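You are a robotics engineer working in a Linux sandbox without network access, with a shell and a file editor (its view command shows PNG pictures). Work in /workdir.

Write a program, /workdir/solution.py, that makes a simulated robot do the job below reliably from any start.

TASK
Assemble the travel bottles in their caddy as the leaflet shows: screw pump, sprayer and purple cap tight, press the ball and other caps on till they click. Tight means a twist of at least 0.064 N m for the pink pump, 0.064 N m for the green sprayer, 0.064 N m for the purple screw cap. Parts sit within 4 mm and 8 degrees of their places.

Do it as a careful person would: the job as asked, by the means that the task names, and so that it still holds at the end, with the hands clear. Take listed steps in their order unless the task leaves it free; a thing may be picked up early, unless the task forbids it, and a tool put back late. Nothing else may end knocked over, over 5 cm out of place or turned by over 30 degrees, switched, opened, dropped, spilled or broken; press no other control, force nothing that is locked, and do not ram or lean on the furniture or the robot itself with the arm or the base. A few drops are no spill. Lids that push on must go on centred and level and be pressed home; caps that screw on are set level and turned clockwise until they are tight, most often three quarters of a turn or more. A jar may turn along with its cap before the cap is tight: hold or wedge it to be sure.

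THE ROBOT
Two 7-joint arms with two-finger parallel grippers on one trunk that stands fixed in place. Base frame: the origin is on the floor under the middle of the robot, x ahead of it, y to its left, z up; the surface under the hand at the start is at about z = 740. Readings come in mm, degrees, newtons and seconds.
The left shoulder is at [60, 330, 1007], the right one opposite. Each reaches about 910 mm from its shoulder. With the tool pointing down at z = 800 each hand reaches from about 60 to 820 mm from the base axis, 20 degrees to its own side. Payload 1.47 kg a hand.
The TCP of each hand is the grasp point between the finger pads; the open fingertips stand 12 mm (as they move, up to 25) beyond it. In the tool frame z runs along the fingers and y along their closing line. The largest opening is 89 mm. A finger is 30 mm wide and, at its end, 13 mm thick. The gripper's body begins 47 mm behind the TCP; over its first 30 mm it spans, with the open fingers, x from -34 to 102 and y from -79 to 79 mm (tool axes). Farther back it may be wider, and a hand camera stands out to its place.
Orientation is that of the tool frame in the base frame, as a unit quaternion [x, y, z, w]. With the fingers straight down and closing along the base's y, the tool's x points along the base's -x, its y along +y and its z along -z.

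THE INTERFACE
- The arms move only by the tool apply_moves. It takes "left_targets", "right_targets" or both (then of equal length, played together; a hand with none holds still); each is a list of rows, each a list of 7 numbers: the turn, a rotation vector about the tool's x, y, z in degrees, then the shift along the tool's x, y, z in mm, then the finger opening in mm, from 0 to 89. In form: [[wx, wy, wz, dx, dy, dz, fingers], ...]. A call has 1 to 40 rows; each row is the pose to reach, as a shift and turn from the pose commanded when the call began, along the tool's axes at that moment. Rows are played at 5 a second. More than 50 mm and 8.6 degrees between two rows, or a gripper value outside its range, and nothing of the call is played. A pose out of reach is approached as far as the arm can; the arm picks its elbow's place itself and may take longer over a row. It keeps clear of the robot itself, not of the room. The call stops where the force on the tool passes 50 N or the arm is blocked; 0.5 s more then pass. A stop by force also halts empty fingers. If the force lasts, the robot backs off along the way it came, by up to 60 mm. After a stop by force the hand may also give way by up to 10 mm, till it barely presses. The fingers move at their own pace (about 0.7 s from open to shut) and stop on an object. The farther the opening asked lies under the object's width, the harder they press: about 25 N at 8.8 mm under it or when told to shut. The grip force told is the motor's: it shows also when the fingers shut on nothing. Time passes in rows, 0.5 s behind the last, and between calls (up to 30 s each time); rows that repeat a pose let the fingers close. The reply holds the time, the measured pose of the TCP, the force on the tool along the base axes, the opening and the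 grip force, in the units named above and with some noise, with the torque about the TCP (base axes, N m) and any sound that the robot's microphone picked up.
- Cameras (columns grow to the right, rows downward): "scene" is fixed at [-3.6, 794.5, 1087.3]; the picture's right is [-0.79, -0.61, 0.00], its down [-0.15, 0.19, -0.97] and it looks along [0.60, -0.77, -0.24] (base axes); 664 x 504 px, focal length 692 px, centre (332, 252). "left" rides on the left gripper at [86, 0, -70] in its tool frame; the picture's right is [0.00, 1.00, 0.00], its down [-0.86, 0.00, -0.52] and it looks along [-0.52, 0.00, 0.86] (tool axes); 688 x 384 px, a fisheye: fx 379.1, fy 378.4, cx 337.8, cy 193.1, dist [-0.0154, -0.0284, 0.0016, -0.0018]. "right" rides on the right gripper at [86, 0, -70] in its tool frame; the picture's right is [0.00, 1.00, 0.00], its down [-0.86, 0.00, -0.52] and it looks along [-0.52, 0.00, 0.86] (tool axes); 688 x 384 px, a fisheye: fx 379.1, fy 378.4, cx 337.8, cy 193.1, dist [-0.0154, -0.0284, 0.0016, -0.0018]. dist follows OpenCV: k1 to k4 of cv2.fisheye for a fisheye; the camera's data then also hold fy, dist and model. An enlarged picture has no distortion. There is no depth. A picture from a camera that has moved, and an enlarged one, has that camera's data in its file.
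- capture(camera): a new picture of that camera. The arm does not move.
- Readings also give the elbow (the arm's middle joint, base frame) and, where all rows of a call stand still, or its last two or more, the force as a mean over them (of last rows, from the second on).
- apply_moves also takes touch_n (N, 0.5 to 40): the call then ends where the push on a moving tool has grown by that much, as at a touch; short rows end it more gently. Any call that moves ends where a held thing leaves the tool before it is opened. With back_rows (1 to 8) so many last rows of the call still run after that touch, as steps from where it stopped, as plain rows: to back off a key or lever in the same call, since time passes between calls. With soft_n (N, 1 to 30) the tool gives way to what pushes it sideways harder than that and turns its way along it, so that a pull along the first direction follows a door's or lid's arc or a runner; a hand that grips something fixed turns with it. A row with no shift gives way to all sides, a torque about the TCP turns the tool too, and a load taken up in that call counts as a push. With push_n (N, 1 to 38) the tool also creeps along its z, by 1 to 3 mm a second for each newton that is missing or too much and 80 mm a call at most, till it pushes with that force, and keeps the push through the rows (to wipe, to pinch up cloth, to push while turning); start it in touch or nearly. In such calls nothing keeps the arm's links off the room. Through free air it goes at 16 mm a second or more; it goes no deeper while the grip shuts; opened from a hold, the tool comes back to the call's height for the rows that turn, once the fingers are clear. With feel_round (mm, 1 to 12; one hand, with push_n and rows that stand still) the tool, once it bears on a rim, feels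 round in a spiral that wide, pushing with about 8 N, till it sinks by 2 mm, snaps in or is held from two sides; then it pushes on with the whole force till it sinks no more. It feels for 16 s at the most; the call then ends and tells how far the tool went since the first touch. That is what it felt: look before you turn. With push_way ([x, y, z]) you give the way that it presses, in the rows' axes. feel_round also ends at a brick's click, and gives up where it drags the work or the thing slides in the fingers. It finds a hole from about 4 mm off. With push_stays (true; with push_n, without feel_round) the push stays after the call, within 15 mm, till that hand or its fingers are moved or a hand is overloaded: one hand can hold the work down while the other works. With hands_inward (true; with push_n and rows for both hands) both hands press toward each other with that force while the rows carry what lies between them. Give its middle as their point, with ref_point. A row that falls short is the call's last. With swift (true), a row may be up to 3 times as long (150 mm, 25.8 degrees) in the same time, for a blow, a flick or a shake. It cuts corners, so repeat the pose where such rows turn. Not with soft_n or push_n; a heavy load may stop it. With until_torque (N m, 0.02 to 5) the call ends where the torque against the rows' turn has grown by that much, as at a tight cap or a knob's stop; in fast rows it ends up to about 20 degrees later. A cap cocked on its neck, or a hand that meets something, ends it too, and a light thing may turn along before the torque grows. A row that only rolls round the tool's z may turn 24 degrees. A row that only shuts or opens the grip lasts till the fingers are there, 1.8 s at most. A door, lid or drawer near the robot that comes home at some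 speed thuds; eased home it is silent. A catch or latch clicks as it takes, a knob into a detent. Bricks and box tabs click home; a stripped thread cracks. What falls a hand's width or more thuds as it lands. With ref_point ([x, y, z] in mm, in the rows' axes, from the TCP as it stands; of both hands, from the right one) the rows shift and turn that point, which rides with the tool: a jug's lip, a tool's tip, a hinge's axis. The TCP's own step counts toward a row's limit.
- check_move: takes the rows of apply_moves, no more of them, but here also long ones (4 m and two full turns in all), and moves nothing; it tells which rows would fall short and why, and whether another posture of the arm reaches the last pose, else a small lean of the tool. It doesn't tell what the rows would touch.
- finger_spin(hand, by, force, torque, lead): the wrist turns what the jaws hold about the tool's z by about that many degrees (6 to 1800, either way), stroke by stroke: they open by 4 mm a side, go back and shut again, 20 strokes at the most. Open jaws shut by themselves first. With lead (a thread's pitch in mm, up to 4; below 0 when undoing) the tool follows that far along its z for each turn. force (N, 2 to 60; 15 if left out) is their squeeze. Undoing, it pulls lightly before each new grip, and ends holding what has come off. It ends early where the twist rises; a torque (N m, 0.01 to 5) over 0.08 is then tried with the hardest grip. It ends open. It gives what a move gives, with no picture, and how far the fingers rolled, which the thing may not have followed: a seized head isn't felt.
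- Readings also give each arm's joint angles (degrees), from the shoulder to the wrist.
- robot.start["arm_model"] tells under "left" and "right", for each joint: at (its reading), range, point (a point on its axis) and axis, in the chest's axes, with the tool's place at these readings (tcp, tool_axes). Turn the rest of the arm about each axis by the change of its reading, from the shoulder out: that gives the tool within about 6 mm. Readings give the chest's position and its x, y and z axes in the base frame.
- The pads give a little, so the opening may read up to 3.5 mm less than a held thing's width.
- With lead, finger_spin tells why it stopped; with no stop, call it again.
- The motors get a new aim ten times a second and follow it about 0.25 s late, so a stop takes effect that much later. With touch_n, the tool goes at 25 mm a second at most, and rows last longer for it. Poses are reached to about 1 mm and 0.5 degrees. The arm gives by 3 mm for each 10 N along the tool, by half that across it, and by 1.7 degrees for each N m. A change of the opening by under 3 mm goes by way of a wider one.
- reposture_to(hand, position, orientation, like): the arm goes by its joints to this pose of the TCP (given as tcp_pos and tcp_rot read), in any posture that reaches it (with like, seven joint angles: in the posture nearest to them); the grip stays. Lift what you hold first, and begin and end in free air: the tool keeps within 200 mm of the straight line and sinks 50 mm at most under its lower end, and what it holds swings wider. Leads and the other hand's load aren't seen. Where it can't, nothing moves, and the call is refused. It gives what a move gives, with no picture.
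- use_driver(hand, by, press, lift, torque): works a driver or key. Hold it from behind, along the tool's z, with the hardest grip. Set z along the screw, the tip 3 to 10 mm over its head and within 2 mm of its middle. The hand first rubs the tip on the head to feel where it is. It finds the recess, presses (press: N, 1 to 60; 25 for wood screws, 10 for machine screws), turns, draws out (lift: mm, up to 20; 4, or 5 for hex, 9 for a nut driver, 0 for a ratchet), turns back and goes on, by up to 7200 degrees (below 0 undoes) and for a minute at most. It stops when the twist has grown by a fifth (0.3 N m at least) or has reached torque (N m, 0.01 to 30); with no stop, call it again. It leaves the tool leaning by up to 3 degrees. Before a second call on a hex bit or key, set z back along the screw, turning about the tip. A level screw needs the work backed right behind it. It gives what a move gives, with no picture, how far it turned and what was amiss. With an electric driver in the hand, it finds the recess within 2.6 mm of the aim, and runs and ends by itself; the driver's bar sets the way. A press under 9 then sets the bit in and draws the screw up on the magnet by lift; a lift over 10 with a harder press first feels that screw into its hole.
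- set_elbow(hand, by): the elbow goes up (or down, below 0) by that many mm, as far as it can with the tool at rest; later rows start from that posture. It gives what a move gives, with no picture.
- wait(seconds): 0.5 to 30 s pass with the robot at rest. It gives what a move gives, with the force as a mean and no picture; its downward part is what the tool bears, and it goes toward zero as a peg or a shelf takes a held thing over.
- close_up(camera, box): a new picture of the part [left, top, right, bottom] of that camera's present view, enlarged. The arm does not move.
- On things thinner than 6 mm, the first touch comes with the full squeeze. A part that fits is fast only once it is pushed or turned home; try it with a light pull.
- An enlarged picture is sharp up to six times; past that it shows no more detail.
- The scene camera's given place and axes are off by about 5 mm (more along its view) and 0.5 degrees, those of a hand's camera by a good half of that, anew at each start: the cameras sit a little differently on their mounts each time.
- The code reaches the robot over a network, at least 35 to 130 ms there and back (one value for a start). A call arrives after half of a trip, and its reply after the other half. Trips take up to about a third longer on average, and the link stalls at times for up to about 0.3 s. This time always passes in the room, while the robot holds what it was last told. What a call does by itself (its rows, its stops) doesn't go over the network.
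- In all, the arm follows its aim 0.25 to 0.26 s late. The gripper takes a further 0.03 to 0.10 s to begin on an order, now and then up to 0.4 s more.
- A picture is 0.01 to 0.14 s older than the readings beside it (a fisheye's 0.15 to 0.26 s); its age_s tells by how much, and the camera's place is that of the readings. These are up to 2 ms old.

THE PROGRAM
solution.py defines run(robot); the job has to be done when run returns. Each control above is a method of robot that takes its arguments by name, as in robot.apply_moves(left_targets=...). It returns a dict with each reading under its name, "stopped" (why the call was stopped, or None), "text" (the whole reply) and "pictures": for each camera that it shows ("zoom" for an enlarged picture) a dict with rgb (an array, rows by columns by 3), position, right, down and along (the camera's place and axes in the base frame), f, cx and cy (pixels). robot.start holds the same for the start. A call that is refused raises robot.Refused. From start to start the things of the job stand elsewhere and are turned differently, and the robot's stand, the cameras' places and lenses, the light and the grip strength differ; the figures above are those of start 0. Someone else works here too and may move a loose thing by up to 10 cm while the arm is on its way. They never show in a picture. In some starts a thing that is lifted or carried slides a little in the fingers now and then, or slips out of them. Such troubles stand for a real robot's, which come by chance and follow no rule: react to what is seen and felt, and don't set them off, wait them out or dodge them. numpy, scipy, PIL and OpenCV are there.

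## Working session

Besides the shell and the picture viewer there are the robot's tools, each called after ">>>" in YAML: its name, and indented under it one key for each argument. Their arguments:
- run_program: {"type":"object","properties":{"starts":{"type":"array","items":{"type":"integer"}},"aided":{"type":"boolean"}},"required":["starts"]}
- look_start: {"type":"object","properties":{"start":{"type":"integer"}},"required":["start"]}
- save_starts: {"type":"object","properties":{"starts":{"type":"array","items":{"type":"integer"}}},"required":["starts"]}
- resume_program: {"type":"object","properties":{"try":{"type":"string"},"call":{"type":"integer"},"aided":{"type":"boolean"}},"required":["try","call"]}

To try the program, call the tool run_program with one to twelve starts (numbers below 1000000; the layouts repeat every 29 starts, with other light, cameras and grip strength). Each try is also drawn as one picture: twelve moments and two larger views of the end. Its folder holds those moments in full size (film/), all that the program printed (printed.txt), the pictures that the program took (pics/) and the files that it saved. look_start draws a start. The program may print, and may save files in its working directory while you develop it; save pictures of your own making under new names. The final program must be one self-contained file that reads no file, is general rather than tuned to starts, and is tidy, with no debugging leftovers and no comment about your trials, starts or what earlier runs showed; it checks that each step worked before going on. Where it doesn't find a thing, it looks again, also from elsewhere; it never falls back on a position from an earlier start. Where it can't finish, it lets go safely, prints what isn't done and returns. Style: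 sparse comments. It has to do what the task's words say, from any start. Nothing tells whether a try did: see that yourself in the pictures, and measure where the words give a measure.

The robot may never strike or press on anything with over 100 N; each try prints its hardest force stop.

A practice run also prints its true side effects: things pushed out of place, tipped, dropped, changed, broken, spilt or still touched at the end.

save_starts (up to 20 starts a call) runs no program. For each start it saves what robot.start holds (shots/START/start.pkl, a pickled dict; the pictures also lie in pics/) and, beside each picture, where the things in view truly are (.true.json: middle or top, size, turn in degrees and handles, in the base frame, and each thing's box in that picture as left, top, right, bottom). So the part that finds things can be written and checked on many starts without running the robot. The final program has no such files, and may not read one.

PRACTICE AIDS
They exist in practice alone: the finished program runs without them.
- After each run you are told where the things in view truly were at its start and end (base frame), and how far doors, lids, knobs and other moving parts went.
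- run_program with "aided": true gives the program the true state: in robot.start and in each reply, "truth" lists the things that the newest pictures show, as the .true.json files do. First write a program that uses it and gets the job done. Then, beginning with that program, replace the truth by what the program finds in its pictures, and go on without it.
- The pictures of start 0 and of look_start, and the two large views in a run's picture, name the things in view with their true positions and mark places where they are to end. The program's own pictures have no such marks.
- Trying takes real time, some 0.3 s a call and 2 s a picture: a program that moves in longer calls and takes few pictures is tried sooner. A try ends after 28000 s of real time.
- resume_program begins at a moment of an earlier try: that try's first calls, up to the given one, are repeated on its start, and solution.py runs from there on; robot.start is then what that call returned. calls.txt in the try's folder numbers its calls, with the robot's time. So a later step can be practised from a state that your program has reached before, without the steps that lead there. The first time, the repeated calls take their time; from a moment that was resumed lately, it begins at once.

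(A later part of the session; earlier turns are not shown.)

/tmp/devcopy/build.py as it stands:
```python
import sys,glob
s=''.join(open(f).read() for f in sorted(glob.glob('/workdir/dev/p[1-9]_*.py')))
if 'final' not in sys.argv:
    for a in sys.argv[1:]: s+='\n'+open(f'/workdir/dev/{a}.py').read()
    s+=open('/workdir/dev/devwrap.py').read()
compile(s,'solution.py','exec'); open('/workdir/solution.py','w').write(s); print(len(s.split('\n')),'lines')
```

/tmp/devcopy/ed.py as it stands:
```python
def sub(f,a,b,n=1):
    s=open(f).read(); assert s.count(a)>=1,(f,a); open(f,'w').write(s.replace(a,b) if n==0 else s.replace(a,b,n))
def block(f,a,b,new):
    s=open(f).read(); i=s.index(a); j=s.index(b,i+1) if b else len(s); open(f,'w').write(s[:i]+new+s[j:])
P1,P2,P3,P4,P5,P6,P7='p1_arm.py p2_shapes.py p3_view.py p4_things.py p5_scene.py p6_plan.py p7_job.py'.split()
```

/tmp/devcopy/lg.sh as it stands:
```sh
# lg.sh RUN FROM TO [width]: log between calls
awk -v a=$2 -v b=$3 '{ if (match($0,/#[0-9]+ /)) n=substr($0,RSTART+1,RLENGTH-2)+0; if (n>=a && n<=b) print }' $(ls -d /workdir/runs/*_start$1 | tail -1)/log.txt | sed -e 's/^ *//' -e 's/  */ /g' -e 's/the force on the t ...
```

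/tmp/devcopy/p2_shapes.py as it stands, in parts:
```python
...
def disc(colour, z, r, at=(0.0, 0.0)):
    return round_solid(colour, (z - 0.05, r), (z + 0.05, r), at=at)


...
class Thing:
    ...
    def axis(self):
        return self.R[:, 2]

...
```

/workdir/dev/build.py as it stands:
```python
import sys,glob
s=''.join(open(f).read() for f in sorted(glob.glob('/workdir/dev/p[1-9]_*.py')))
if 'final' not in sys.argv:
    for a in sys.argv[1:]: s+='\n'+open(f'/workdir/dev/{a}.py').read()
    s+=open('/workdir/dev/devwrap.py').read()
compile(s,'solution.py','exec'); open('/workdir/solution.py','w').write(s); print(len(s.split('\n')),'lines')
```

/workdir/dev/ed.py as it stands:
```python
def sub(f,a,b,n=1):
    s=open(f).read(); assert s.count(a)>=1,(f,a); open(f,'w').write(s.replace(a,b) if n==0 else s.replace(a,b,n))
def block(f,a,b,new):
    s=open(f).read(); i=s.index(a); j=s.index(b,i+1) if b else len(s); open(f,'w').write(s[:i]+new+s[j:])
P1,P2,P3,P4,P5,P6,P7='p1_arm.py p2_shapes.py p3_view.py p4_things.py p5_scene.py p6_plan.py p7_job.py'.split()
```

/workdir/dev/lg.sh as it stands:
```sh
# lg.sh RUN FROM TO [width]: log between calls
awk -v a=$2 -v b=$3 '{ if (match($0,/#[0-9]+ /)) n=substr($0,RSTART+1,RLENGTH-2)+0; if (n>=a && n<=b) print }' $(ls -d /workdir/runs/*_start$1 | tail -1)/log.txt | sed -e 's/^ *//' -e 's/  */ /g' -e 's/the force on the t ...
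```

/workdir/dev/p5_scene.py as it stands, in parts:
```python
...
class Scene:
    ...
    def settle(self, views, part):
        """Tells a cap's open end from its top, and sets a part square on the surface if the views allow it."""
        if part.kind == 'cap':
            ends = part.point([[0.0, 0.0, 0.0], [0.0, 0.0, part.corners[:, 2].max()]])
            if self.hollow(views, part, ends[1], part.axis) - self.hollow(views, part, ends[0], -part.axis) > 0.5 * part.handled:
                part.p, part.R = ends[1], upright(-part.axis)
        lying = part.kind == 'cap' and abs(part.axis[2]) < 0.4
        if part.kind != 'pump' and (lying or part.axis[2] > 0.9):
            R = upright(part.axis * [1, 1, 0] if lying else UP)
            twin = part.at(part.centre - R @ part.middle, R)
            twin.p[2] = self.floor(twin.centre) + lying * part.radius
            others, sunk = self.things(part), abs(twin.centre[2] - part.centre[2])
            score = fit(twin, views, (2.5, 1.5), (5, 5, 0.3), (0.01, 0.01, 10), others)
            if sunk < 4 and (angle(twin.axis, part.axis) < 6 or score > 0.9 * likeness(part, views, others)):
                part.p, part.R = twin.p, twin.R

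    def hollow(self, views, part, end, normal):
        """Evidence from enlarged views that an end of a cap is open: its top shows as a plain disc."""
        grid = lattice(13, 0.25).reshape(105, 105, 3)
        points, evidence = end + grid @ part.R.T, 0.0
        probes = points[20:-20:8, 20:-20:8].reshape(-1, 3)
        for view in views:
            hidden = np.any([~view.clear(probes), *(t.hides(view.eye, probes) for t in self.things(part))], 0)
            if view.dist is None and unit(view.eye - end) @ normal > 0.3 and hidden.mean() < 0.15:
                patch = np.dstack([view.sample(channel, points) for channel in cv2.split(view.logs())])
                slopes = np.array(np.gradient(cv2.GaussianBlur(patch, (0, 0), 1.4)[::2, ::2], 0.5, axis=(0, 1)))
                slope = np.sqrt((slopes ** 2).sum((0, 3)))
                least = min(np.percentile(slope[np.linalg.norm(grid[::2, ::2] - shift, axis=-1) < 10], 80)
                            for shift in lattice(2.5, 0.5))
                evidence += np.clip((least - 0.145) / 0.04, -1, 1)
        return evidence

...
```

```bash
cd /workdir/dev; sed -n 321,607p p7_job.py; cat devwrap.py
```

```text
            scene.check_mounted([arm.look(self.surroundings(part))], part)
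            self.finished.append(part)

    def put_down(self, arm, place):
        """Sets the held part down on the board."""
        arm.part.shelved.append(place.centre)
        self.check_load(arm)
        p, R = self.bring(arm, place, 40.0)
        arm.steer(p + 4.0 * UP, R, touch_n=3.0)
        arm.push(2.5, 14)
        if arm.pose()[0][2] > p[2] + 20.0:
            raise Trouble(f'something is in the way of the {place.name}')
        self.release(arm, arm.held())

    def shelve(self, arm):
        for onward in (True, False):
            found = self.best_shelf(arm.part, arm.load, Holds.present(arm), {arm: []}, onward)
            if found:
                return self.put_down(arm, found[0])
        raise Trouble(f'no place to put the {arm.part.name} down')

    def relay(self, part, onward):
        """Moves a part to a handier place on the board, if there is a way."""
        for limit, held in itertools.product(COMFORT * np.array([0.6, 1.0, 1.5, 3.0]), part.variants()):
            holds = Holds.of(held)
            firsts = {arm: [self.taking(arm, held, holds)] for arm in self.arms}
            while cheapest(holds, list(firsts.values()), limit):
                place, chain = self.best_shelf(part, held, holds, firsts, onward) or (None, None)
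                if not place:
                    break
                found = cheapest(holds, [chain], limit + COMFORT)
                if found:
                    self.put_down(self.take(part, found), place)
                    return True
                del firsts[chain[0].arm]
        return False

    def study(self, part, arm=None):
        arm = arm or min(self.arms, key=lambda a: np.linalg.norm(part.p - a.shoulder))
        self.scene.check_loose(self.examine(arm, part, part.point(part.corners)), part)

    def free(self, part):
        """Moves a neighbour that keeps the fingers from a part."""
        holds = Holds.of(part)

        def takeable(*without):
            return cheapest(holds, [[self.taking(arm, part, holds, *without)] for arm in self.arms], COMFORT, False)

        near = [p for p in self.scene.loose() if p is not part and p.p is not None and p.kind != 'ball']
        near.sort(key=lambda p: np.linalg.norm(p.centre - part.centre))
        for other in [] if takeable() else near[:3]:
            if takeable(other):
                self.study(other)
                if self.relay(other, False):
                    return True
        return False

    def fetch(self, todo):
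        """Takes up one of the parts, or makes that easier."""
        scene = self.scene
        seen = [part for part in todo if part.p is not None]
        if not seen:
            raise Trouble(f'the {todo[0].name} is not in sight')
        seen.sort(key=lambda p: self.setbacks[p] + abs(p.axis[2]).round() / 2)
        plans = ((part, self.plan(part, confirm=False)) for part in seen)
        part, found = next((pair for pair in plans if pair[1]), (seen[0], None))
        self.current = part
        self.study(part, found and found[2][0].arm)
        if scene.sits(part, scene.foot(part.cup)):
            part.R = np.eye(3)
            scene.mounted.append(part)
            return
        found = self.plan(part)
        if not found and (self.relay(part, True) or self.free(part)):
            self.setbacks[part] += 0.5
            return
        found = found or self.plan(part, np.inf)
        if not found:
            raise Trouble(f'no way to bring the {part.name} to its place')
        self.put_on(self.take(part, found))

    # The caddy

    def shortfall(self, p, R):
        """For places of the caddy: by how much its cups are too near the board's edge or too far for the arms."""
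        cups = p[:, None] + np.array(list(CUPS.values()))[:, None] * R[:, None, :, 0]
        spare = np.max([ARM_REACH - arm.stretch(cups + 150.0 * UP, DOWN_TOOL) for arm in self.arms], 0)
        return (np.maximum(12 - self.scene.inset(cups), 0) + np.maximum(14 - spare, 0)).max(1)

    def steady_caddy(self):
        """Slides the caddy a little, so that it cannot tip over the board's edge when pressed, and is in reach."""
        scene, caddy = self.scene, self.scene.caddy
        shifts = lattice(36, 4)
        shifts = shifts[np.linalg.norm(self.dragged + shifts + CREEP, axis=1) < 41]
        shifts, turns = (np.array(c) for c in zip(*itertools.product(shifts, range(-24, 25, 4))))
        now = self.shortfall(caddy.p[None], caddy.R[None])[0]
        cost = self.shortfall(caddy.p + shifts, yawed(turns) @ caddy.R) + np.hypot(*shifts.T[:2]) / 12 + abs(turns) / 10
        steps, rim = np.linspace(0, 1, 6), shell((-92, 92), (-28, 28), (8, 8.1), 8)
        others = scene.things(caddy, *scene.mounted)
        for k in [k for k in np.argsort(cost)[:2000] if cost[k] < now - 3]:
            places = [caddy.at(caddy.p + t * shifts[k], yawed(t * turns[k]) @ caddy.R) for t in steps]
            room = scene.room(rim, *(np.array(c) for c in zip(*[(c.p, c.R) for c in places])), others)
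            if room.min() > min(room[0], 6.0) - 0.5 and self.drag(places):
                return True
        return False

    def drag(self, places):
        """Pinches a cup and draws the caddy through the places, if the hand has room."""
        scene, caddy, options = self.scene, self.scene.caddy, []
        for arm, x, flip in [(arm, x, flip) for arm in self.arms for x in CUPS.values() for flip in (0.0, 180.0)]:
            grip = np.array([x, 0.0, 18.0 + fingertip(42.0)])
            p, R = np.array([c.point(grip) for c in places]), attitude([bearing(c.R[:, 0]) + flip for c in places])
            if scene.room(hand_points(caddy.spread), p, R, scene.things(caddy)).min() > 2.5:
                options.append((strain(arm, p + 50.0 * UP, R).max() + abs(x) / 100, arm, grip, p, R))
        cost, arm, grip, p, R = min(options, key=lambda option: option[0], default=[np.inf] * 5)
        if np.isinf(cost):
            return False
        arm.opening = caddy.spread
        self.travel(arm, p[0] + 70.0 * UP, R[0])
        scene.check_caddy([arm.look(caddy.point(caddy.corners))])
        self.close_on(arm, caddy, caddy.point(grip), R[0])
        yaw = bearing(arm.pose()[1][:, 0])
        arm.play([(q - p[0] + arm.aim_p + UP, M) for q, M in zip(p, R)], touch_n=12.0)
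        turned = yawed(bearing(arm.pose()[1][:, 0]) - yaw) @ caddy.R
        shift = (arm.pose()[0] - turned @ grip - caddy.p) * [1, 1, 0]
        self.dragged += shift
        scene.shift_caddy(caddy.p + shift, turned)
        arm.grip(caddy.spread)
        arm.go(arm.aim_p + 70.0 * UP, step=25.0)
        scene.check_caddy([arm.look(caddy.point(caddy.corners))])
        return True

    # Fastening

    def top_grip(self, part):
        """Where the tool, pointing down, holds a part that has been put on."""
        return part.p + (max(part.grip[1] - 18.0, 2.5) + fingertip(2 * part.radius)) * UP

    def surroundings(self, part):
        return self.scene.foot(part.cup) + lattice(20, 20, (20.0, 110.0))

    def free_turn(self, arm, part, p, opening):
        """The widest clockwise sweep of the wrist over a part: its first bearing and its size."""
        yaws = arm.outward(p) + np.arange(135.0, -136.0, -22.5)
        room = self.scene.room(hand_points(opening), np.tile(p - 6.0 * UP, (len(yaws), 1)), attitude(yaws),
                               self.scene.things(*self.scene.stack(part.cup)))
        labels, count = ndimage.label(room > 3.0)
        if not count:
            raise Trouble(f'no room over the {part.name}')
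        free = yaws[labels == np.bincount(labels[labels > 0]).argmax()]
        size = min(np.ptp(free), 225.0)
        return free.mean() + size / 2, size

    def handiest(self, p):
        return min(self.arms, key=lambda arm: arm.stretch(p, DOWN_TOOL))

    def fasten(self, part):
        self.current, arm = part, self.handiest(part.p)
        arm.opening = part.spread
        self.scene.check_mounted(self.examine(arm, part, self.surroundings(part)), part)
        if part.screws:
            self.screw(arm, part)
        elif part.kind != 'bottle':
            self.press(arm, part)
        self.finished.append(part)

    def press(self, arm, part):
        """Presses a part home with the shut fingertips."""
        top = part.p + (part.corners[:, 2].max() + 3.0 + fingertip(0.0)) * UP
        yaw, size = self.free_turn(arm, part, top, 10)
        arm.opening, self.clicked = 0.0, False
        self.travel(arm, top + 25.0 * UP, attitude(yaw - size / 2))
        arm.steer(top + 2.0 * UP, touch_n=3.0)
        arm.push(4.0, 10)
        arm.push(8.0 if part.kind == 'ball' else PRESS + 6.0, 12)
        arm.go(arm.aim_p + 45.0 * UP, step=25.0)
        arm.grip(part.spread)
        height = self.scene.check_mounted([arm.look(self.surroundings(part))], part)
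        if not self.clicked and height > part.home + 1.5:
            raise Trouble(f'the {part.name} did not click')

    def stroke(self, arm, degrees, step):
        """Turns clockwise under pressure; returns how far, and whether the twist stopped it."""
        arm.push(SCREW_PUSH, 5)
        before = arm.pose()[1]
        cut = arm.play(arm.rolled(degrees, step), push_n=SCREW_PUSH, until_torque=TIGHT)
        turned = (bearing(before[:, 0]) - bearing(arm.pose()[1][:, 0]) + 20.0) % 360.0 - 20.0
        return turned, bool(cut) and 'torque' in cut

    def screw(self, arm, part):
        """Screws a part on till the twist stops a quick stroke and then a slow one."""
        yaw, size = self.free_turn(arm, part, self.top_grip(part), part.spread)
        self.travel(arm, self.top_grip(part) + 45.0 * UP, attitude(yaw))
        stopped = tight = False
        for _ in range(12):
            self.close_on(arm, part, self.top_grip(part), attitude(yaw))
            axle, used = arm.pose()[0], 0.0
            while used < size - 30.0 and not tight:
                turned, cut = self.stroke(arm, *((30.0, 3.0) if stopped else (size - used, 15.0)))
                used, stopped, tight = used + max(turned, 5.0), cut, cut and stopped
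            arm.steer(np.array([*axle[:2], arm.pose()[0][2] + 1.0]))
            arm.grip(part.spread)
            arm.go(arm.aim_p + 30.0 * UP, step=15.0)
            views = [arm.look(self.surroundings(part))]
            arm.go(R=attitude(yaw - (size if used < size / 2 else 0.0) / 2))
            views.append(arm.look(self.surroundings(part)))
            height = self.scene.check_mounted(views, part)
            if tight and height < part.home + 2.5:
                arm.go(arm.aim_p + 20.0 * UP)
                return
            tight = False
            arm.go(R=attitude(yaw))
        raise Trouble(f'the {part.name} does not get tight')

    # The whole job

    def withdraw(self):
        """After a setback: the hands let go of what they do not carry, and rise."""
        for arm in self.arms:
            if arm.part and not arm.grips(arm.load):
                arm.part = arm.load = None
            if not arm.part and arm.opening < arm.reading('width') + 1.0:
                arm.grip(min(max(arm.reading('width') + 10.0, 25.0), 89.0))
            if arm.aim_p[2] < 950.0:
                arm.go(arm.drawn_in(arm.aim_p + 70.0 * UP, arm.aim_R), step=25.0)

    def advance(self, todo):
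        """Does the next thing towards having the parts of a step fast."""
        carrier = next((arm for arm in self.arms if arm.part), None)
        resting = [part for part in todo if part in self.scene.mounted]
        if carrier and carrier.part in todo and carrier.load.spread == carrier.part.spread and self.setbacks[carrier.part] % 2 >= 1:
            self.put_on(carrier)
            self.unsure = False
        elif carrier:
            self.shelve(carrier)
        elif self.unsure:
            self.survey((0.0, -50.0, 50.0)[int(sum(self.setbacks.values())) % 3])
        elif resting:
            self.fasten(resting[0])
        else:
            self.fetch(todo)

    def inspect(self):
        """A last look at the top of each bottle."""
        scene = self.scene
        points = scene.caddy.point(shell((-80, 80), (-20, 20), (0, 110), 200))
        views = self.examine(self.handiest(scene.caddy.p), scene.caddy, points + 40.0 * UP)
        for cup in CUPS:
            self.current = part = scene.stack(cup)[-1]
            self.finished.remove(part)
            if scene.check_mounted(views, part) > part.home + 3.0:
                raise Trouble(f'the {part.name} is not home')
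            self.finished.append(part)

    def work(self):
        self.first_survey()
        while max(self.setbacks.values(), default=0) < PATIENCE:
            steps = [[part for part in step if part not in self.finished] for step in self.scene.steps]
            try:
                if not any(steps):
                    return self.inspect()
                if self.current is self.scene.caddy and not self.unsure and self.steady_caddy():
                    self.steady_caddy()
                self.advance(next(filter(None, steps)))
            except (Trouble, self.robot.Refused) as trouble:
                print(f'Setback: {trouble}.')
                self.setbacks[self.current] += 1
                self.unsure = True
                self.withdraw()

    def leave(self):
        self.withdraw()
        for arm in self.arms:
            if arm.part:
                self.shelve(arm)
            self.park(arm)


def run(robot):
    job = Job(robot)
    for task in (job.work, job.leave):
        try:
            task()
        except (Trouble, robot.Refused) as trouble:
            print(f'Stopped: {trouble}.')
    missing = [part.name for part in job.scene.parts if part not in job.finished]
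    print(f'Not done: {", ".join(missing)}.' if missing else 'All parts are in place and fast.')


# ======== development only ========
import pickle as _pk, time as _t, traceback as _tb, json as _js
np.set_printoptions(precision=1, suppress=True, linewidth=200)
_L = open('log.txt', 'w', buffering=1); _S = dict(depth=0, n=0, truth={}, views=[], quiet=0)
_TN = {'pink bottle': 'pink travel bottle', 'green bottle': 'green travel bottle', 'purple bottle': 'purple travel bottle', 'roller ball': 'white roller ball', 'green cap': 'green bottle cap', 'pink cap': 'pink bottle cap', 'caddy': 'white bottle caddy', 'rack': 'wooden pump rack', 'board': 'blue felt board'}
def LOG(*a): print(' ' * _S['depth'] + ' '.join(str(x) for x in a), file=_L)
def _short(x):
    if isinstance(x, Thing): return x.name
    if isinstance(x, Arm): return x.side
    if isinstance(x, (float, np.floating)): return '%.2f' % x
    if isinstance(x, np.ndarray): return str(x) if x.shape == (3,) else ('yaw%.0f/lean%.0f' % (yaw_and_lean(x)[0], angle(x[:, 2], -UP)) if x.shape == (3, 3) else '')
    if isinstance(x, (list, tuple)): return '(' + ','.join(_short(v) for v in x[:4]) + ')'
    if isinstance(x, Stances): return x.arm.side
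    if isinstance(x, View): return 'v%d' % x.n
    return str(x)[:60] if isinstance(x, (int, str, bool, np.integer, np.bool_)) or x is None else ''
def _trace(cls, names):
    for name in names:
        if not hasattr(cls, name): continue
        def wrap_(f, name=name):
            def g(self, *a, **k):
                LOG('>', name, *[_short(x) for x in a]); _S['depth'] += 1; t = _t.process_time()
                if name in ('find_parts', 'find_furniture', 'find_board', 'find_rack_'): _S['quiet'] += 1
                try:
                    r = f(self, *a, **k)
                    if r is not None or _t.process_time() - t > 1: LOG('=', name, _short(r), 'cpu %.1f' % (_t.process_time() - t))
                    return r
                except Trouble as e:
                    if not getattr(e, 'told', 0): e.told = 1; LOG('!! TROUBLE', e); print('TROUBLE', _S['n'], e)
                    raise
                finally:
                    _S['depth'] -= 1
                    if name in ('find_parts', 'find_furniture', 'find_board', 'find_rack_'): _S['quiet'] -= 1
                    if name == 'find_parts':
                        for q in self.things(): LOG('   found', q.name, _where(q))
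            return g
        setattr(cls, name, wrap_(getattr(cls, name)))
_trace(Job, [n for n in vars(Job) if not n.startswith('_') and n not in 'call follow clear_path together parking park travel make_room taking seating shortfall handiest top_grip surroundings balance work advance'.split()])
_trace(Scene, 'find_parts find_furniture find_board find_caddy check_caddy check_mounted check_loose'.split())
def _where(q):
    s = 'p%s tilt %.1f az %.0f' % (q.p, angle(q.axis, UP), bearing(q.axis) if angle(q.axis, UP) > 3 else bearing(q.R[:, 0]))
    t = _S['truth'].get(_TN.get(q.name, q.name))
    if t and (isinstance(q, Part) or q.name in ('caddy', 'rack') or 'bottle' in q.name):
        z = {'caddy': 14, 'rack': 32, 'roller ball': 10.5}.get(q.name, 38 if 'bottle' in q.name else (q.corners[:, 2].min() + q.corners[:, 2].max()) / 2)
        s += ' ERR%s truetilt %s' % (q.point([0, 0, z]) - t['centre'], t['tilt'])
    return s
_fit = fit
def fit(thing, views, *a, **k):
    c = thing.centre; r = _fit(thing, views, *a, **k)
    if not _S['quiet']:
        LOG('fit', thing.name, [v.n for v in views], 'like %.2f' % r, 'moved', thing.centre - c, _where(thing))
        others = k.get('others', a[3] if len(a) > 3 else ())
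        for v in views:
            if v.dist is None: v.marks.append(v.project(thing.outline(v, others)[0]).astype(np.float16))
    return r
_vi = View.__init__
def _view(self, arm, picture):
    _vi(self, arm, picture); self.n = _S['n']; self.marks = []
    _S['views'].append(dict(n=self.n, side=arm.side, pose=arm.pose(), width=arm.reading('width'), marks=self.marks, truth=dict(_S['truth']),
                            pic={k: v for k, v in picture.items() if k != 'rgb'}))
View.__init__ = _view
class _Robot:
    def __init__(s, robot):
        s.robot, s.start, s.Refused = robot, robot.start, robot.Refused
    def __getattr__(s, name):
        def f(**k):
            _S['n'] += 1
            try: r = getattr(s.robot, name)(**k)
            except s.Refused as e: LOG('#%d' % _S['n'], name, 'REFUSED', e); raise
            for t in r.get('truth') or []: _S['truth'][t['name']] = t
            extra = [l[:260] for l in r['text'].split('\n') if l and not l.startswith(('left_', 'right_', 'chest', 'time', 'left joints', 'right joints'))]
            sides = [h for h in ('left', 'right') if h + '_targets' in k]
            opts = {a: v for a, v in k.items() if 'targets' not in a and a != 'push_way'}
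            if name == 'check_move':
                if 'fall short' in r['text']: LOG('#%d' % _S['n'], 'check', extra)
            elif sides:
                h = sides[0]
                LOG('#%d' % _S['n'], h[0], len(k[h + '_targets']), opts or '', 't%.0f' % r['time'], np.array(r[h + '_tcp_pos']), 'F', np.array(r[h + '_contact_force']), 'Tz', r[h + '_ft_torque'][2],
                    'w', r[h + '_width'], 'g', r[h + '_gripper_force'], 'j', np.array(r[h + '_joint angles']).round().astype(int), extra or '')
            elif name == 'reposture_to': LOG('#%d' % _S['n'], 'REPOSTURE', k['hand'], 't%.0f' % r['time'], np.array(r[k['hand'] + '_tcp_pos']), np.array(r[k['hand'] + '_joint angles']).round().astype(int), r[k['hand'] + '_elbow'], extra)
            elif name == 'set_elbow': LOG('#%d' % _S['n'], 'ELBOW', k['hand'], r[k['hand'] + '_elbow'], np.array(r[k['hand'] + '_joint angles']).round().astype(int), [e for e in extra if 'out of reach' not in e])
            elif name not in ('wait', 'capture', 'close_up') or 'heard' in r['text']: LOG('#%d' % _S['n'], name, opts, extra)
            return r
        return f
_run = run
_ji = Job.__init__
def _job(self, robot): _ji(self, robot); _S['job'] = self
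Job.__init__ = _job
def run(robot):
    t = _t.time()
    try: _run(_Robot(robot))
    except Exception: LOG(_tb.format_exc()); print(_tb.format_exc()[-600:])
    j = _S['job']
    _pk.dump(dict(views=_S['views'], mounts={a.side: (a.mount, a.cast) for a in j.arms}, things={t.name: (t.p, t.R) for t in [j.scene.board, *j.scene.things()]}), open('meta.pkl', 'wb'))
    print('finished', len(j.finished), 'calls', _S['n'], 'sim', j.reply.get('time'), 'cpu %.0f' % _t.process_time())
```

```bash
cd /workdir/dev; python3 build.py; bash lg.sh 180 675 700 220; python3 show.py 2 600 s180 687; cat t_ends3.py | head -60
```

```text
1899 lines
#677 r 4 t916 [479.1 -32.6 884.7] F [-0.2 -0.3 0.3] Tz -0.02 w 34.8 g 0.0 j [ 32 14 4 114 -1 52 2] 
> check_mounted (v676,v679) purple screw cap
> check_caddy (v676,v679) purple (purple screw cap)
fit caddy [676, 679] like 0.50 moved [ 0.2 -0.9 0. ] p[506.7 18.7 747.7] tilt 0.0 az -116 ERR[ 0.7 -0.3 -0.3] truetilt 0
fit purple bottle [676, 679] like 0.48 moved [ 1.7 -2.3 -0. ] p[479.9 -35.5 751.7] tilt 0.0 az 0 ERR[ 0.9 0.5 -0.3] truetilt 0
fit purple screw cap [676, 679] like 0.37 moved [-0.2 0.1 -1.5] p[479.7 -35.2 816.2] tilt 0.8 az -0 ERR[ 0.7 0.6 -0.3] truetilt 0
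= check_mounted 64.52 cpu 0.9
#680 r 1 t918 [478.6 -33.2 904.1] F [-0.4 -0.3 0.1] Tz 0.01 w 34.8 g 0.1 j [ 31 12 4 113 -1 55 1] 
= screw None cpu 4.6
= fasten None cpu 6.7
> fetch (green cap,pink cap)
> plan green cap
= plan (2.00,36,(left,left)) cpu 2.3
> study green cap left
> examine left green cap 
> route right [ 300. -600. 1060.] yaw-48/lean0
#682 r 13 t925 [ 301.1 -599. 1060.9] F [-0.7 0.3 0.3] Tz 0.02 w 34.8 g 0.1 j [ -8 -28 -32 123 -15 81 14] 
> route left [687.2 95.3 890.4] yaw-23/lean15
#684 l 14 t929 [687.5 95.9 907. ] F [ 0.1 1. -0.6] Tz -0.03 w 34.8 g 0.0 j [ 14 36 5 80 10 55 -10] 
#685 l 2 t930 [687.5 95.1 888.6] F [-0.2 -0.3 0.2] Tz 0.01 w 34.8 g 0.1 j [ 14 36 5 82 11 52 -11] 
> route left [669. 51.4 890.4] yaw-68/lean15
#689 l 6 t933 [669.6 52.6 889.1] F [-0.4 0.1 0.3] Tz 0.02 w 34.8 g 0.1 j [ 26 36 3 82 -16 53 -31] 
= examine (v687,v691) cpu 0.3
> check_loose (v687,v691) green cap
fit green cap [687, 691] like 0.67 moved [-0.1 -0.2 -0.1] p[700. 64. 747.8] tilt 0.5 az 2 ERR[-0.1 -0. -0.2] truetilt 0
fit green cap [687, 691] like 0.67 moved [-0. -0. 0.1] p[699.9 64. 747.8] tilt 0.0 az -0 ERR[-0.1 -0. -0.2] truetilt 0
> plan green cap
= plan (2.00,36,(left,left)) cpu 1.7
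> take green cap (2.00,36,(left,left))
> route left [699.9 64. 839.9] yaw-23/lean0
#695 l 5 t938 [700.1 65.1 837.9] F [ 0.3 0.3 -0.5] Tz 0.01 w 34.8 g 0.0 j [22 55 0 56 0 70 0] 
> check_loose (v697) green cap
fit green cap [697] like 0.56 moved [ 0.5 -0.2 -0. ] p[700.4 63.8 747.8] tilt 0.0 az 0 ERR[ 0.4 -0.2 -0.2] truetilt 0
#698 l 1 t940 [701.2 63.3 815. ] F [0.6 0.2 1. ] Tz 0.02 w 34.8 g 0.1 j [22 56 0 58 0 66 1] 
> close_on left green cap [700.4 63.8 784.9] yaw-23/lean0
#699 l 1 {'touch_n': 4.0} t942 [699.2 65. 782.3] F [0.4 0.1 0.7] Tz -0.01 w 34.8 g 0.1 j [22 58 0 59 0 63 0] 
#700 l 2 t943 [700. 62.8 785.1] F [ 0. -0.5 0.4] Tz 0.01 w 34.8 g 0.0 j [22 58 0 58 0 64 0] 
import pickle,re
exec(open('crops.py').read().split("if __name__")[0])
k=0;tops=[]
for d in sorted(glob.glob('/workdir/runs/02[01235]_start*')):
    log=open(d+'/log.txt').read()
    ms=list(re.finditer(r'> check_loose \(v\d+,v\d+\) ([a-z ]*cap)\n\s*fit [a-z ]*cap \[(\d+), (\d+)\] like (\S+) moved \[[^\]]*\] p\[([^\]]*)\] tilt (\S+) az (\S+)(?: ERR\[[^\]]*\] truetilt (\d+))?',log))
    if not ms or not __import__('os').path.exists(d+'/meta.pkl'): continue
    sc,V=load_run(d.split('/')[-1]); M={v.n:v for v in V}
    for q in sc.parts: q.p=None
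    sc.caddy.p=None
    for m in ms:
        if float(m[4])<.3: continue
        t,a=np.radians(float(m[6])),float(m[7]); part=next(p for p in sc.parts if p.name==m[1]).at(list(map(float,m[5].split())),upright(np.cos(t)*UP+np.sin(t)*heading(np.array(a))))
        H=part.corners[:,2].max()
        for n in (int(m[2]),int(m[3])):
            v=M[n]
            for e,s in ((0,-1),(H,1)):
                end=part.point([0,0,e]); f=unit(v.eye-end)@part.axis*s
                if f>0.3:
                    h=sc.hollow([v],part,end,s*part.axis)
                    if float(m[6])>30 or m[8]=='180': print('%d%s:%.1f'%(k,'c' if k in [2,5,8,10,12,14,16,20,23,25,29,31,32,36,38,41,43,45,47,48,51] else '',h),end=' '); k+=1
                    elif h>-.9: tops.append((d[-12:],n,round(h,1),m[8]))
print(tops)
```

View /workdir/dev/v.png

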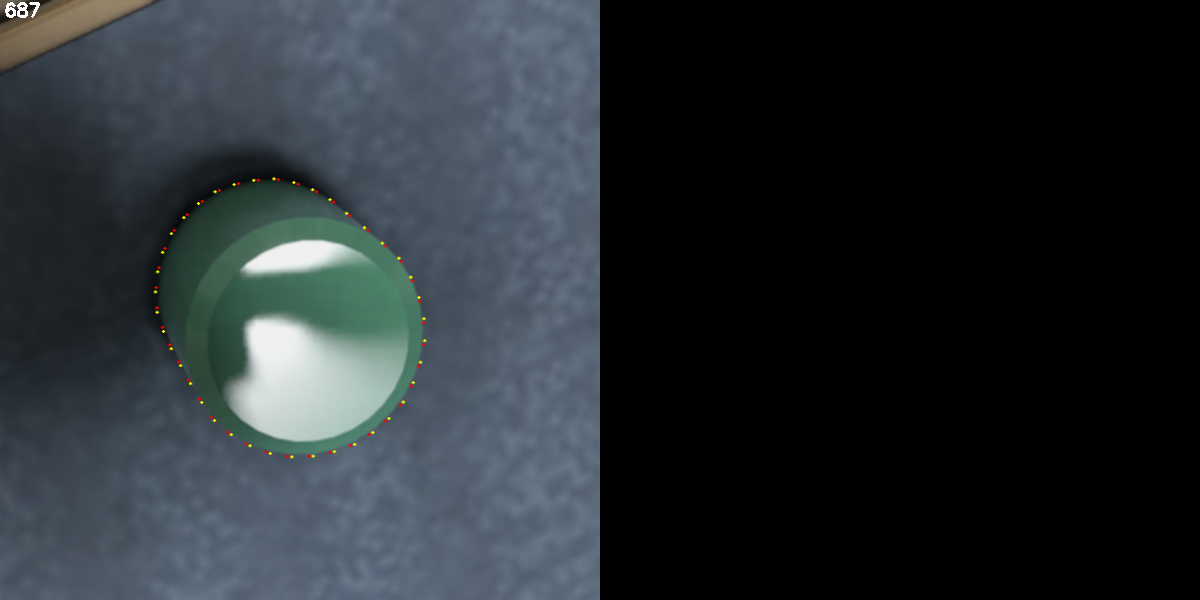

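```bash
cd /workdir/dev; python3 - <<'E'
from ed import *
sub(P5,"""            if self.hollow(views, part, ends[1], part.axis) - self.hollow(views, part, ends[0], -part.axis) > 0.5 * part.handled:
""","""            doubt = 1.2 if part.axis[2] > 0.7 else 0.5 * part.handled
            if self.hollow(views, part, ends[1], part.axis) - self.hollow(views, part, ends[0], -part.axis) > doubt:
""")
sub(P5,"its top shows as a plain disc.","its top shows as a plain disc, or glares.")
sub(P5,"""                evidence += np.clip((least - 0.145) / 0.04, -1, 1)
""","""                glare = np.mean(patch.min(-1)[np.linalg.norm(grid, axis=-1) < 9] > np.log(190.0))
                evidence += -1.0 if glare > 0.12 else np.clip((least - 0.145) / 0.04, -1, 1)
""")
E
python3 build.py; time python3 t_ends3.py
```

```text
1901 lines
0:1.0 1:1.0 2c:-1.0 3:1.0 4:1.0 5c:-1.0 6:1.0 7:0.8 8c:-1.0 9:1.0 10c:-1.0 11:1.0 12c:-1.0 13:1.0 14c:-1.0 15:0.0 16c:-1.0 17:1.0 18:1.0 19:1.0 20c:-1.0 21:1.0 22:1.0 23c:-1.0 24:0.8 25c:-1.0 26:1.0 27:1.0 28:1.0 29c:-1.0 30:1.0 31c:-1.0 32c:-1.0 33:0.0 34:0.0 35:0.0 36c:-1.0 37:1.0 38c:-1.0 39:0.7 40:1.0 41c:-1.0 42:1.0 43c:-1.0 44:1.0 45c:-0.6 46:1.0 47c:-1.0 48c:-1.0 49:1.0 50:1.0 51c:-1.0 52:1.0 53:1.0 54:1.0 55:1.0 56:1.0 57:1.0 58:1.0 []
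real	1m47.355s
user	1m39.219s
sys	0m3.998s
```

```bash
cd /workdir/dev; bash lg.sh 180 150 200 250
```

```text
#150 l 1 t218 [751.1 13.5 803. ] F [ 0.8 -0.2 -0.8] Tz -0.01 w 43.9 g 0.0 j [31 59 -8 62 -3 42 29] 
> close_on left pink bottle [750.7 12.5 774.8] yaw-1/lean19
#151 l 1 {'touch_n': 4.0} t220 [751. 11.9 775.5] F [-0.7 -0.1 -0.8] Tz 0.0 w 43.9 g 0.1 j [31 62 -8 61 -3 41 30] 
#152 l 1 t221 [751. 11.9 775.4] F [0.3 0.4 0.1] Tz 0.03 w 33.4 g 27.4 j [31 62 -8 61 -3 41 30] 
#153 l 1 t222 [749.8 11.5 781. ] F [-0.5 0.3 0.4] Tz 0.01 w 33.4 g 28.0 j [31 61 -8 61 -3 41 30] 
> way_out left [ 0. 0. 55.]
= way_out (([750.5 11.5 799.4],yaw-1/lean19),([750.5 11.5 817.8],yaw-1/lean19),([750.5 11.5 836.1],yaw-1/lean19)) cpu 0.1
#154 l 3 {'touch_n': 2.5} t225 [749.7 11.3 836.3] F [ 0.5 -0.6 -0.1] Tz -0.02 w 33.4 g 27.7 j [31 56 -8 61 -3 46 29] 
= take left cpu 0.4
> put_down left pink bottle
> check_load left
fit pink bottle [156] like 0.53 moved [ 0.8 -0.3 -0.3] p[742.2 11.1 817.3] tilt 90.4 az -1 ERR[-0.9 -0.3 -0. ] truetilt 90
fit pink bottle [156] like 0.57 moved [ 0.3 -0.3 -0.5] p[742.3 11.1 815.6] tilt 91.3 az -1 ERR[-0.7 -0.3 -2.2] truetilt 90
> bring left pink bottle 40.00
#157 ELBOW left [297.1, 195.2, 1128.2] [31 56 -8 61 -3 46 29] []
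#159 ELBOW left [297.1, 195.2, 1128.2] [31 56 -8 61 -3 46 29] []
> route left [496.3 227.7 827.4] yaw0/lean20
#161 l 13 t231 [494.5 228.6 911.3] F [ 0.5 -0.1 -0.2] Tz -0.01 w 0.1 g 22.4 j [ 28 -11 -14 146 -16 27 26] ['heard: thud', 'stopped in row 12 (left hand): the held thing left the tool; the commanded pose is now the measured one']
!! TROUBLE the left arm was stopped on its way
> withdraw
#162 l 1 t232 [495.3 228.6 912.6] F [ 0.7 0.5 -0.1] Tz 0.02 w 25.0 g 0.0 j [ 28 -11 -14 145 -16 27 26] 
#163 l 3 t233 [495.7 227.8 981.8] F [-0.1 0.3 -0.3] Tz -0.02 w 25.0 g 0.1 j [ 28 -18 -13 139 -14 40 24] 
#164 r 1 t235 [ 300.1 -599.1 1060.5] F [ 0.6 -0.4 0.3] Tz 0.01 w 61.8 g 0.0 j [ 83 30 -142 123 18 82 -17] 
> survey -50.00
> route left [ 328.4 536.9 1060. ] yaw38/lean0
#166 l 8 t237 [ 329.1 537.1 1058.4] F [-0.2 -0.4 -0.5] Tz 0.02 w 25.0 g 0.0 j [ 7 -34 -33 127 -18 83 18] 
> survey_views -50.00
#167 l 11 t241 [ 501.4 343.7 1040.9] F [ 1.2 -0.7 -0.2] Tz 0.01 w 25.0 g 0.0 j [ 73 -21 -65 112 -19 78 -97] 
#168 l 6 t243 [ 587.6 247.7 1030. ] F [-0.2 0.4 -0.1] Tz -0.02 w 25.0 g 0.1 j [ 131 -26 -108 92 -25 80 -109] 
#173 l 9 t248 [ 667.9 176.6 1069.2] F [ 1.1 -0.3 0.7] Tz -0.04 w 25.0 g 0.0 j [ 146 -14 -124 101 -29 45 -10] 
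#174 l 3 t249 [ 667.6 177. 1069.7] F [ 0.7 -1.2 0.7] Tz 0.02 w 25.0 g 0.1 j [ 150 -12 -130 101 -26 45 32] 
#179 l 6 t253 [ 427.7 328.8 1028.4] F [-0.6 -0.8 -0.1] Tz 0.04 w 25.0 g 0.0 j [ 146 51 -151 153 37 48 -28] 
#184 l 5 t257 [ 428.1 247.9 1069. ] F [-0.8 0.1 0.3] Tz 0.0 w 25.0 g 0.1 j [ 131 50 -137 131 36 76 26] 
#189 l 4 t262 [ 587.3 247.4 1069.5] F [0. 0.7 0.3] Tz 0.02 w 25.0 g 0.1 j [ 66 26 -74 85 26 87 36] 
= survey_views (v170,v172,v176,v178) cpu 0.4
> find_all (v170,v172,v176,v178)
#194 l 11 t268 [ 327.3 536.4 1060.7] F [-0.2 0. 0.5] Tz 0.01 w 25.0 g 0.1 j [ 105 32 -152 127 15 82 -15] 
fit rack [172, 193, 178, 176, 191] like 0.49 moved [-0.4 -0.2 0. ] p[ 681.1 -133.7 747.7] tilt 0.0 az -91 ERR[ 0.1 0.3 -0.3] truetilt 0
> find_caddy (v170,v172,v176,v178)
> check_caddy (v183,v181,v188,v186)
fit caddy [183, 181, 188, 186, 193] like 0.58 moved [-0.8 -0.7 -0. ] p[494.6 21.1 747.7] tilt 0.0 az -115 ERR[ 0.6 0.1 -0.3] truetilt 0
= find_caddy None cpu 3.0
> find_parts (v170,v172,v176,v178) (pink bottle,pink pump,green sprayer,roller ball)
= find_parts None cpu 17.8
found leaflet p[826.5 8.6 739.7] tilt 0.0 az 6
found basket p[674.8 488.5 739.7] tilt 0.0 az 0
found shirt p[ 614.9 -480.3 739.7] tilt 0.0 az -1
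found rack p[ 681.1 -133.7 747.7] tilt 0.0 az -91 ERR[ 0.1 0.3 -0.3] truetilt 0
found caddy p[494.6 21.1 747.7] tilt 0.0 az -115 ERR[ 0.6 0.1 -0.3] truetilt 0
found pink bottle p[585.2 155.9 765.9] tilt 90.6 az 177 ERR[ 0.3 -0.3 0.5] truetilt 90
found green bottle p[494.6 21.1 751.7] tilt 0.0 az 0 ERR[ 0.6 0.1 -0.3] truetilt 0
found purple bottle p[469.8 -32.9 751.7] tilt 0.0 az 0 ERR[-0.2 0.1 -0.3] truetilt 0
found pink pump p[ 647.1 -240.4 765. ] tilt 118.8 az -91 ERR[ 1.1 0.4 -1.3] truetilt 118
found green sprayer p[ 492.4 -116. 763.9] tilt 104.8 az 101 ERR[ 0.6 -0.2 -0.5] truetilt 106
found roller ball p[682.1 -58.2 758.7] tilt 0.0 az 0 ERR[ 1.1 -0.2 0.2] truetilt 0
found purple screw cap p[604. -45.7 748. ] tilt 0.0 az -0 ERR[0. 0.3 0.5] truetilt 0
found green cap p[700.1 64.2 748. ] tilt 0.0 az 0 ERR[ 0.1 0.2 -0. ] truetilt 0
found pink cap p[ 506.4 -243.5 747.8] tilt 0.0 az -2 ERR[ 0.4 0.5 -0.2] truetilt 0
= find_all None cpu 21.6
= survey None cpu 22.0
> fetch (pink bottle)
> plan pink bottle
= plan (2.84,440,(left,left)) cpu 0.9
> study pink bottle left
> examine left pink bottle 
#195 REPOSTURE left t297 [ 430.3 129.6 1040.1] [-78 28 120 116 -24 80 21] [123.6, 431.3, 1276.3] []
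> route left [556.4 127.6 891. ] yaw-20/lean15
#197 l 6 t299 [555.7 128.2 890.5] F [ 0.1 0.2 -0.1] Tz 0.03 w 25.0 g 0.0 j [-16 38 55 92 -38 82 28] 
> route left [553.3 189.7 891. ] yaw3/lean15
```

```bash
cd /workdir/dev; python3 - <<'E'
import glob,re
import numpy as np
H=[];odd=[]
for d in sorted(glob.glob('/workdir/runs/02[0-9]_start*')):
    try: L=open(d+'/log.txt').read().split('\n')
    except: continue
    on=False
    for l in L:
        s=l.strip()
        if s.startswith('> screw'): on=True; seq=[]; name=s
        if on and s.startswith('= stroke'): seq.append(s.split()[2])
        if on and s.startswith('= check_mounted'): seq.append('h'+s.split()[2])
        if on and (s.startswith('= screw') or s.startswith('!! TROUBLE')):
            on=False; print(d[-12:],name[8:28],' '.join(seq).replace('.00','').replace('False','-').replace('True','T')[:170], s[:30] if s[0]=='!' else '')
E
```

```text
020_start120 left pink pump (200.30,-) h68.61 (200.70,-) h66.48 (204,-) h64.69 (47.60,T) (3.20,T) h64.64 
020_start123 left pink pump  !! TROUBLE the left arm finds 
020_start123 left pink pump (205.10,-) h67.47 (207.30,-) h65.51 (208.20,-) h63.76 (45.10,T) (2.10,T) h63.14 
020_start123 right green sprayer (210.80,-) h67.73 (210.40,-) h65.86 (210.50,-) h63.95 (49,T) (1.60,T) h63.91 
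020_start123 right purple screw c (217,-) h67.89 (214.30,-) h66.16 (211.50,-) h64.26 (49.40,T) (4.50,T) h64.23 
020_start126 left pink pump (218.90,-) h67.95 (219.40,-) h66.09 (219.60,-) h64.48 (54,T) (2.30,T) h63.19 
020_start129 left pink pump  !! TROUBLE the left arm finds 
020_start129 left pink pump (224.10,-) h67.10 (224.30,-) h65.44 (223.80,-) h63.61 (53.40,T) (1.70,T) h62.82 
020_start138 left green sprayer  !! TROUBLE the left arm finds 
020_start138 left green sprayer  !! TROUBLE the left arm finds 
020_start138 left green sprayer (195.80,-) h67.76 (199.10,-) h65.97 (210.30,-) h64.12 (40.80,T) (1.80,T) h62.90 
020_start138 left pink pump (222.90,-) h67.61 (222.90,-) h66.30 (222.20,-) h64.05 (50.60,T) (2,T) h63.67 
020_start138 left purple screw ca  !! TROUBLE the left arm finds 
020_start138 left purple screw ca (206.70,-) h68.47 (205.80,-) h66.57 (206.40,-) h64.84 (47.10,T) (2.90,T) h64.15 
020_start142 left pink pump (214,-) h68.40 (214,-) h66.58 (213.80,-) h64.66 (42.30,T) (1.60,T) h63.95 
020_start142 left green sprayer  !! TROUBLE the left arm finds 
020_start142 left green sprayer (221.50,-) h68.71 (220.80,-) h66.61 (220.50,-) h64.71 (45.30,T) (1.50,T) h63.94 
020_start142 left purple screw ca  !! TROUBLE the left arm finds 
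020_start142 left purple screw ca  !! TROUBLE the left arm finds 
020_start142 left purple screw ca  !! TROUBLE the left arm finds 
020_start142 left purple screw ca (220.20,-) h68.72 (209.80,-) h66.77 (197.40,-) h64.96 (47.40,T) (1.30,T) h64.86 
021_start116 left pink pump (225.04,-) h69.02 (224.64,-) h67.51 (225.21,-) h65.82 (54.49,T) (4.39,T) h64.40 
021_start116 left green sprayer (224.85,-) h65.77 (44.02,T) (2.76,T) h64.61 
021_start117 left pink pump (225.17,-) h68.20 (225.33,-) h66.29 (225.43,-) h64.84 (48.98,T) (2.03,T) h64.05 
021_start117 left green sprayer (224.99,-) h68.46 (225.10,-) h66.35 (225.03,-) h64.65 (47.34,T) (1.31,T) h63.99 
021_start117 right purple screw c (224.84,-) h66.84 (225.03,-) h64.97 (225.07,-) h62.90 (43.46,T) (1.72,T) h63.64 
021_start126 left pink pump (51.60,T) (1.59,T) h63.43 
021_start126 left green sprayer (224.67,-) h67.88 (225.33,-) h66.25 (224.60,-) h64.41 (47.95,T) (1.69,T) h64.07 
021_start126 left purple screw ca (224.94,-) h64.87 (42.55,T) (1.64,T) h64.33 
023_start116 left pink pump (225.01,-) h68.67 (224.63,-) h66.82 (224.88,-) h64.94 (50.07,T) (1.90,T) h63.93 
023_start116 left green sprayer (224.61,-) h68.80 (224.85,-) h66.62 (224.94,-) h64.67 (49.48,T) (1.39,T) h63.83 
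023_start116 left purple screw ca (224.63,-) h68.37 (224.89,-) h66.63 (224.95,-) h64.53 (54.12,T) (3.30,T) h64.58 
023_start120 left pink pump (224.88,-) h68.91 (225.23,-) h66.37 (224.96,-) h64.69 (54.57,T) (2.45,T) h64.80 
023_start120 right green sprayer (225.05,-) h68.41 (225.35,-) h66.49 (225.25,-) h64.72 (48.77,T) (1.79,T) h64.07 
023_start120 right purple screw c (224.78,-) h68.48 (224.89,-) h66.68 (225.05,-) h64.79 (44.69,T) (1.87,T) h63.73 
023_start129 left green sprayer (225,-) h67.74 (224.89,-) h65.62 (224.58,-) h63.89 (47.22,T) (1.39,T) h63.43 
023_start129 left pink pump (224.83,-) h67.67 (225.22,-) h66.13 (225.03,-) h64.28 (57.02,T) (1.51,T) h63.62 
023_start129 right purple screw c (225.16,-) h66.76 (225.05,-) h64.04 (225.30,-) h61.63 (46.83,T) (1.24,T) h63.73 
023_start150 right pink pump (224.77,-) h68.13 (224.93,-) h66.68 (225.20,-) h64.47 (47.27,T) (1.38,T) h63.99 
023_start150 right green sprayer (225.13,-) h68.10 (224.88,-) h66.53 (225.11,-) h64.89 (52.32,T) (1.86,T) h64.38 
023_start150 right purple screw c (225.33,-) h68.13 (225.25,-) h65.85 (225.28,-) h64.28 (47.13,T) (1.30,T) h64.01 
023_start160 left pink pump (224.95,-) h68.45 (224.93,-) h66.79 (224.90,-) h64.83 (46.51,T) (2.17,T) h64.51 
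023_start160 left green sprayer (224.76,-) h69.07 (225.20,-) h67.11 (225.26,-) h65.33 (45.97,T) (1.74,T) h64.47 
023_start160 left purple screw ca (224.89,-) h70.94 (224.99,-) h70.02 (225.01,-) h67.73 (50.49,T) (4.68,T) h65.29 
023_start173 left pink pump (224.68,-) h68.43 (225.04,-) h67.42 (225.05,-) h65.44 (49.06,T) (2.03,T) h64.30 
023_start173 left green sprayer (224.83,-) h68.37 (225.16,-) h66.65 (224.99,-) h64.58 (45.30,T) (1.56,T) h64.11 
023_start173 left purple screw ca (224.85,-) h68.79 (224.69,-) h66.88 (224.59,-) h64.81 (47.83,T) (1.20,T) h64.01 
025_start176 left green sprayer (224.98,-) h68.50 (224.99,-) h66.64 (225.14,-) h64.96 (46.96,T) (0.99,T) h64.64 
025_start176 left pink pump (224.73,-) h68.41 (225.05,-) h66.70 (224.89,-) h64.97 (48,T) (1.40,T) h64.67 
025_start176 left purple screw ca (224.86,-) h68.96 (224.45,-) h66.58 (224.76,-) h65.20 (46.32,T) (3.21,T) h65 
025_start180 left pink pump (224.61,-) h67.59 (224.78,-) h65.80 (224.87,-) h63.98 (44.25,T) (1.81,T) h63.45 
025_start180 left green sprayer (224.71,-) h67.70 (224.72,-) h65.77 (225.04,-) h63.75 (46.74,T) (2.25,T) h63.10 
025_start180 right purple screw c (224.73,-) h69.33 (225.14,-) h68.33 (224.78,-) h66.02 (47.03,T) (3.33,T) h64.52 
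025_start183 right green sprayer (225.02,-) h67.46 (225,-) h65.55 (224.82,-) h63.50 (53.10,T) (1.70,T) h62.10 
025_start183 right pink pump (224.68,-) h67.30 (224.94,-) h65.19 (224.83,-) h63.63 (52.86,T) (2.36,T) h62.62 
025_start183 right purple screw c (224.72,-) h67.24 (225.15,-) h65.26 (225.24,-) h63.23 (48.86,T) (1.13,T) h62.86 
025_start184 left pink pump (224.95,-) h68.98 (225.02,-) h67.29 (225.18,-) h65.61 (57.51,T) (2.46,T) h64.64 
025_start184 left green sprayer (224.98,-) h69.12 (225.15,-) h67.15 (225.08,-) h65.27 (46.42,T) (2.10,T) h64.78 
025_start184 left purple screw ca (224.76,-) h70.14 (224.79,-) h68.87 (224.58,-) h66.68 (46.48,T) (0.87,T) h65.33 
025_start192 left pink pump (224.57,-) h68.15 (224.83,-) h66.72 (225.04,-) h64.66 (44.50,T) (2.43,T) h64.81 
025_start192 left green sprayer (224.76,-) h68.51 (224.60,-) h66.46 (225.14,-) h64.57 (49.39,T) (1.17,T) h64.24 
025_start192 right purple screw c (224.71,-) h68.10 (225.28,-) h65.85 (224.77,-) h64.53 (47.03,T) (1.15,T) h64.51 
025_start195 right pink pump (224.78,-) h69.43 (225.41,-) h67.80 (225.17,-) h65.67 (45.08,T) (2.70,T) h65.05 
025_start195 right green sprayer (224.87,-) h69.07 (224.76,-) h67.42 (225.23,-) h65.50 (53.01,T) (1.63,T) h64.99 
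025_start195 left purple screw ca (224.87,-) h68.16 (224.80,-) h65.76 (225.03,-) h64.30 (52.89,T) (2.18,T) h65.07 
025_start198 right pink pump (225.23,-) h68.88 (225.29,-) h67.19 (224.98,-) h65.14 (50.85,T) (3.73,T) h64.93 
025_start198 right green sprayer (225.08,-) h69.20 (224.78,-) h67.32 (225.19,-) h65.29 (46.71,T) (2.85,T) h65.01 
025_start198 left purple screw ca (225.33,-) h67.12 (225.39,-) h66.37 (224.75,-) h63.94 (47.10,T) (1.31,T) h64.75 
025_start199 left pink pump (224.95,-) h67.11 (224.95,-) h65.92 (224.75,-) h63.84 (52.24,T) (1.34,T) h63.08 
025_start199 left green sprayer (224.78,-) h67.62 (225.17,-) h65.70 (225.15,-) h63.42 (47.98,T) (2.28,T) h63.06 
```

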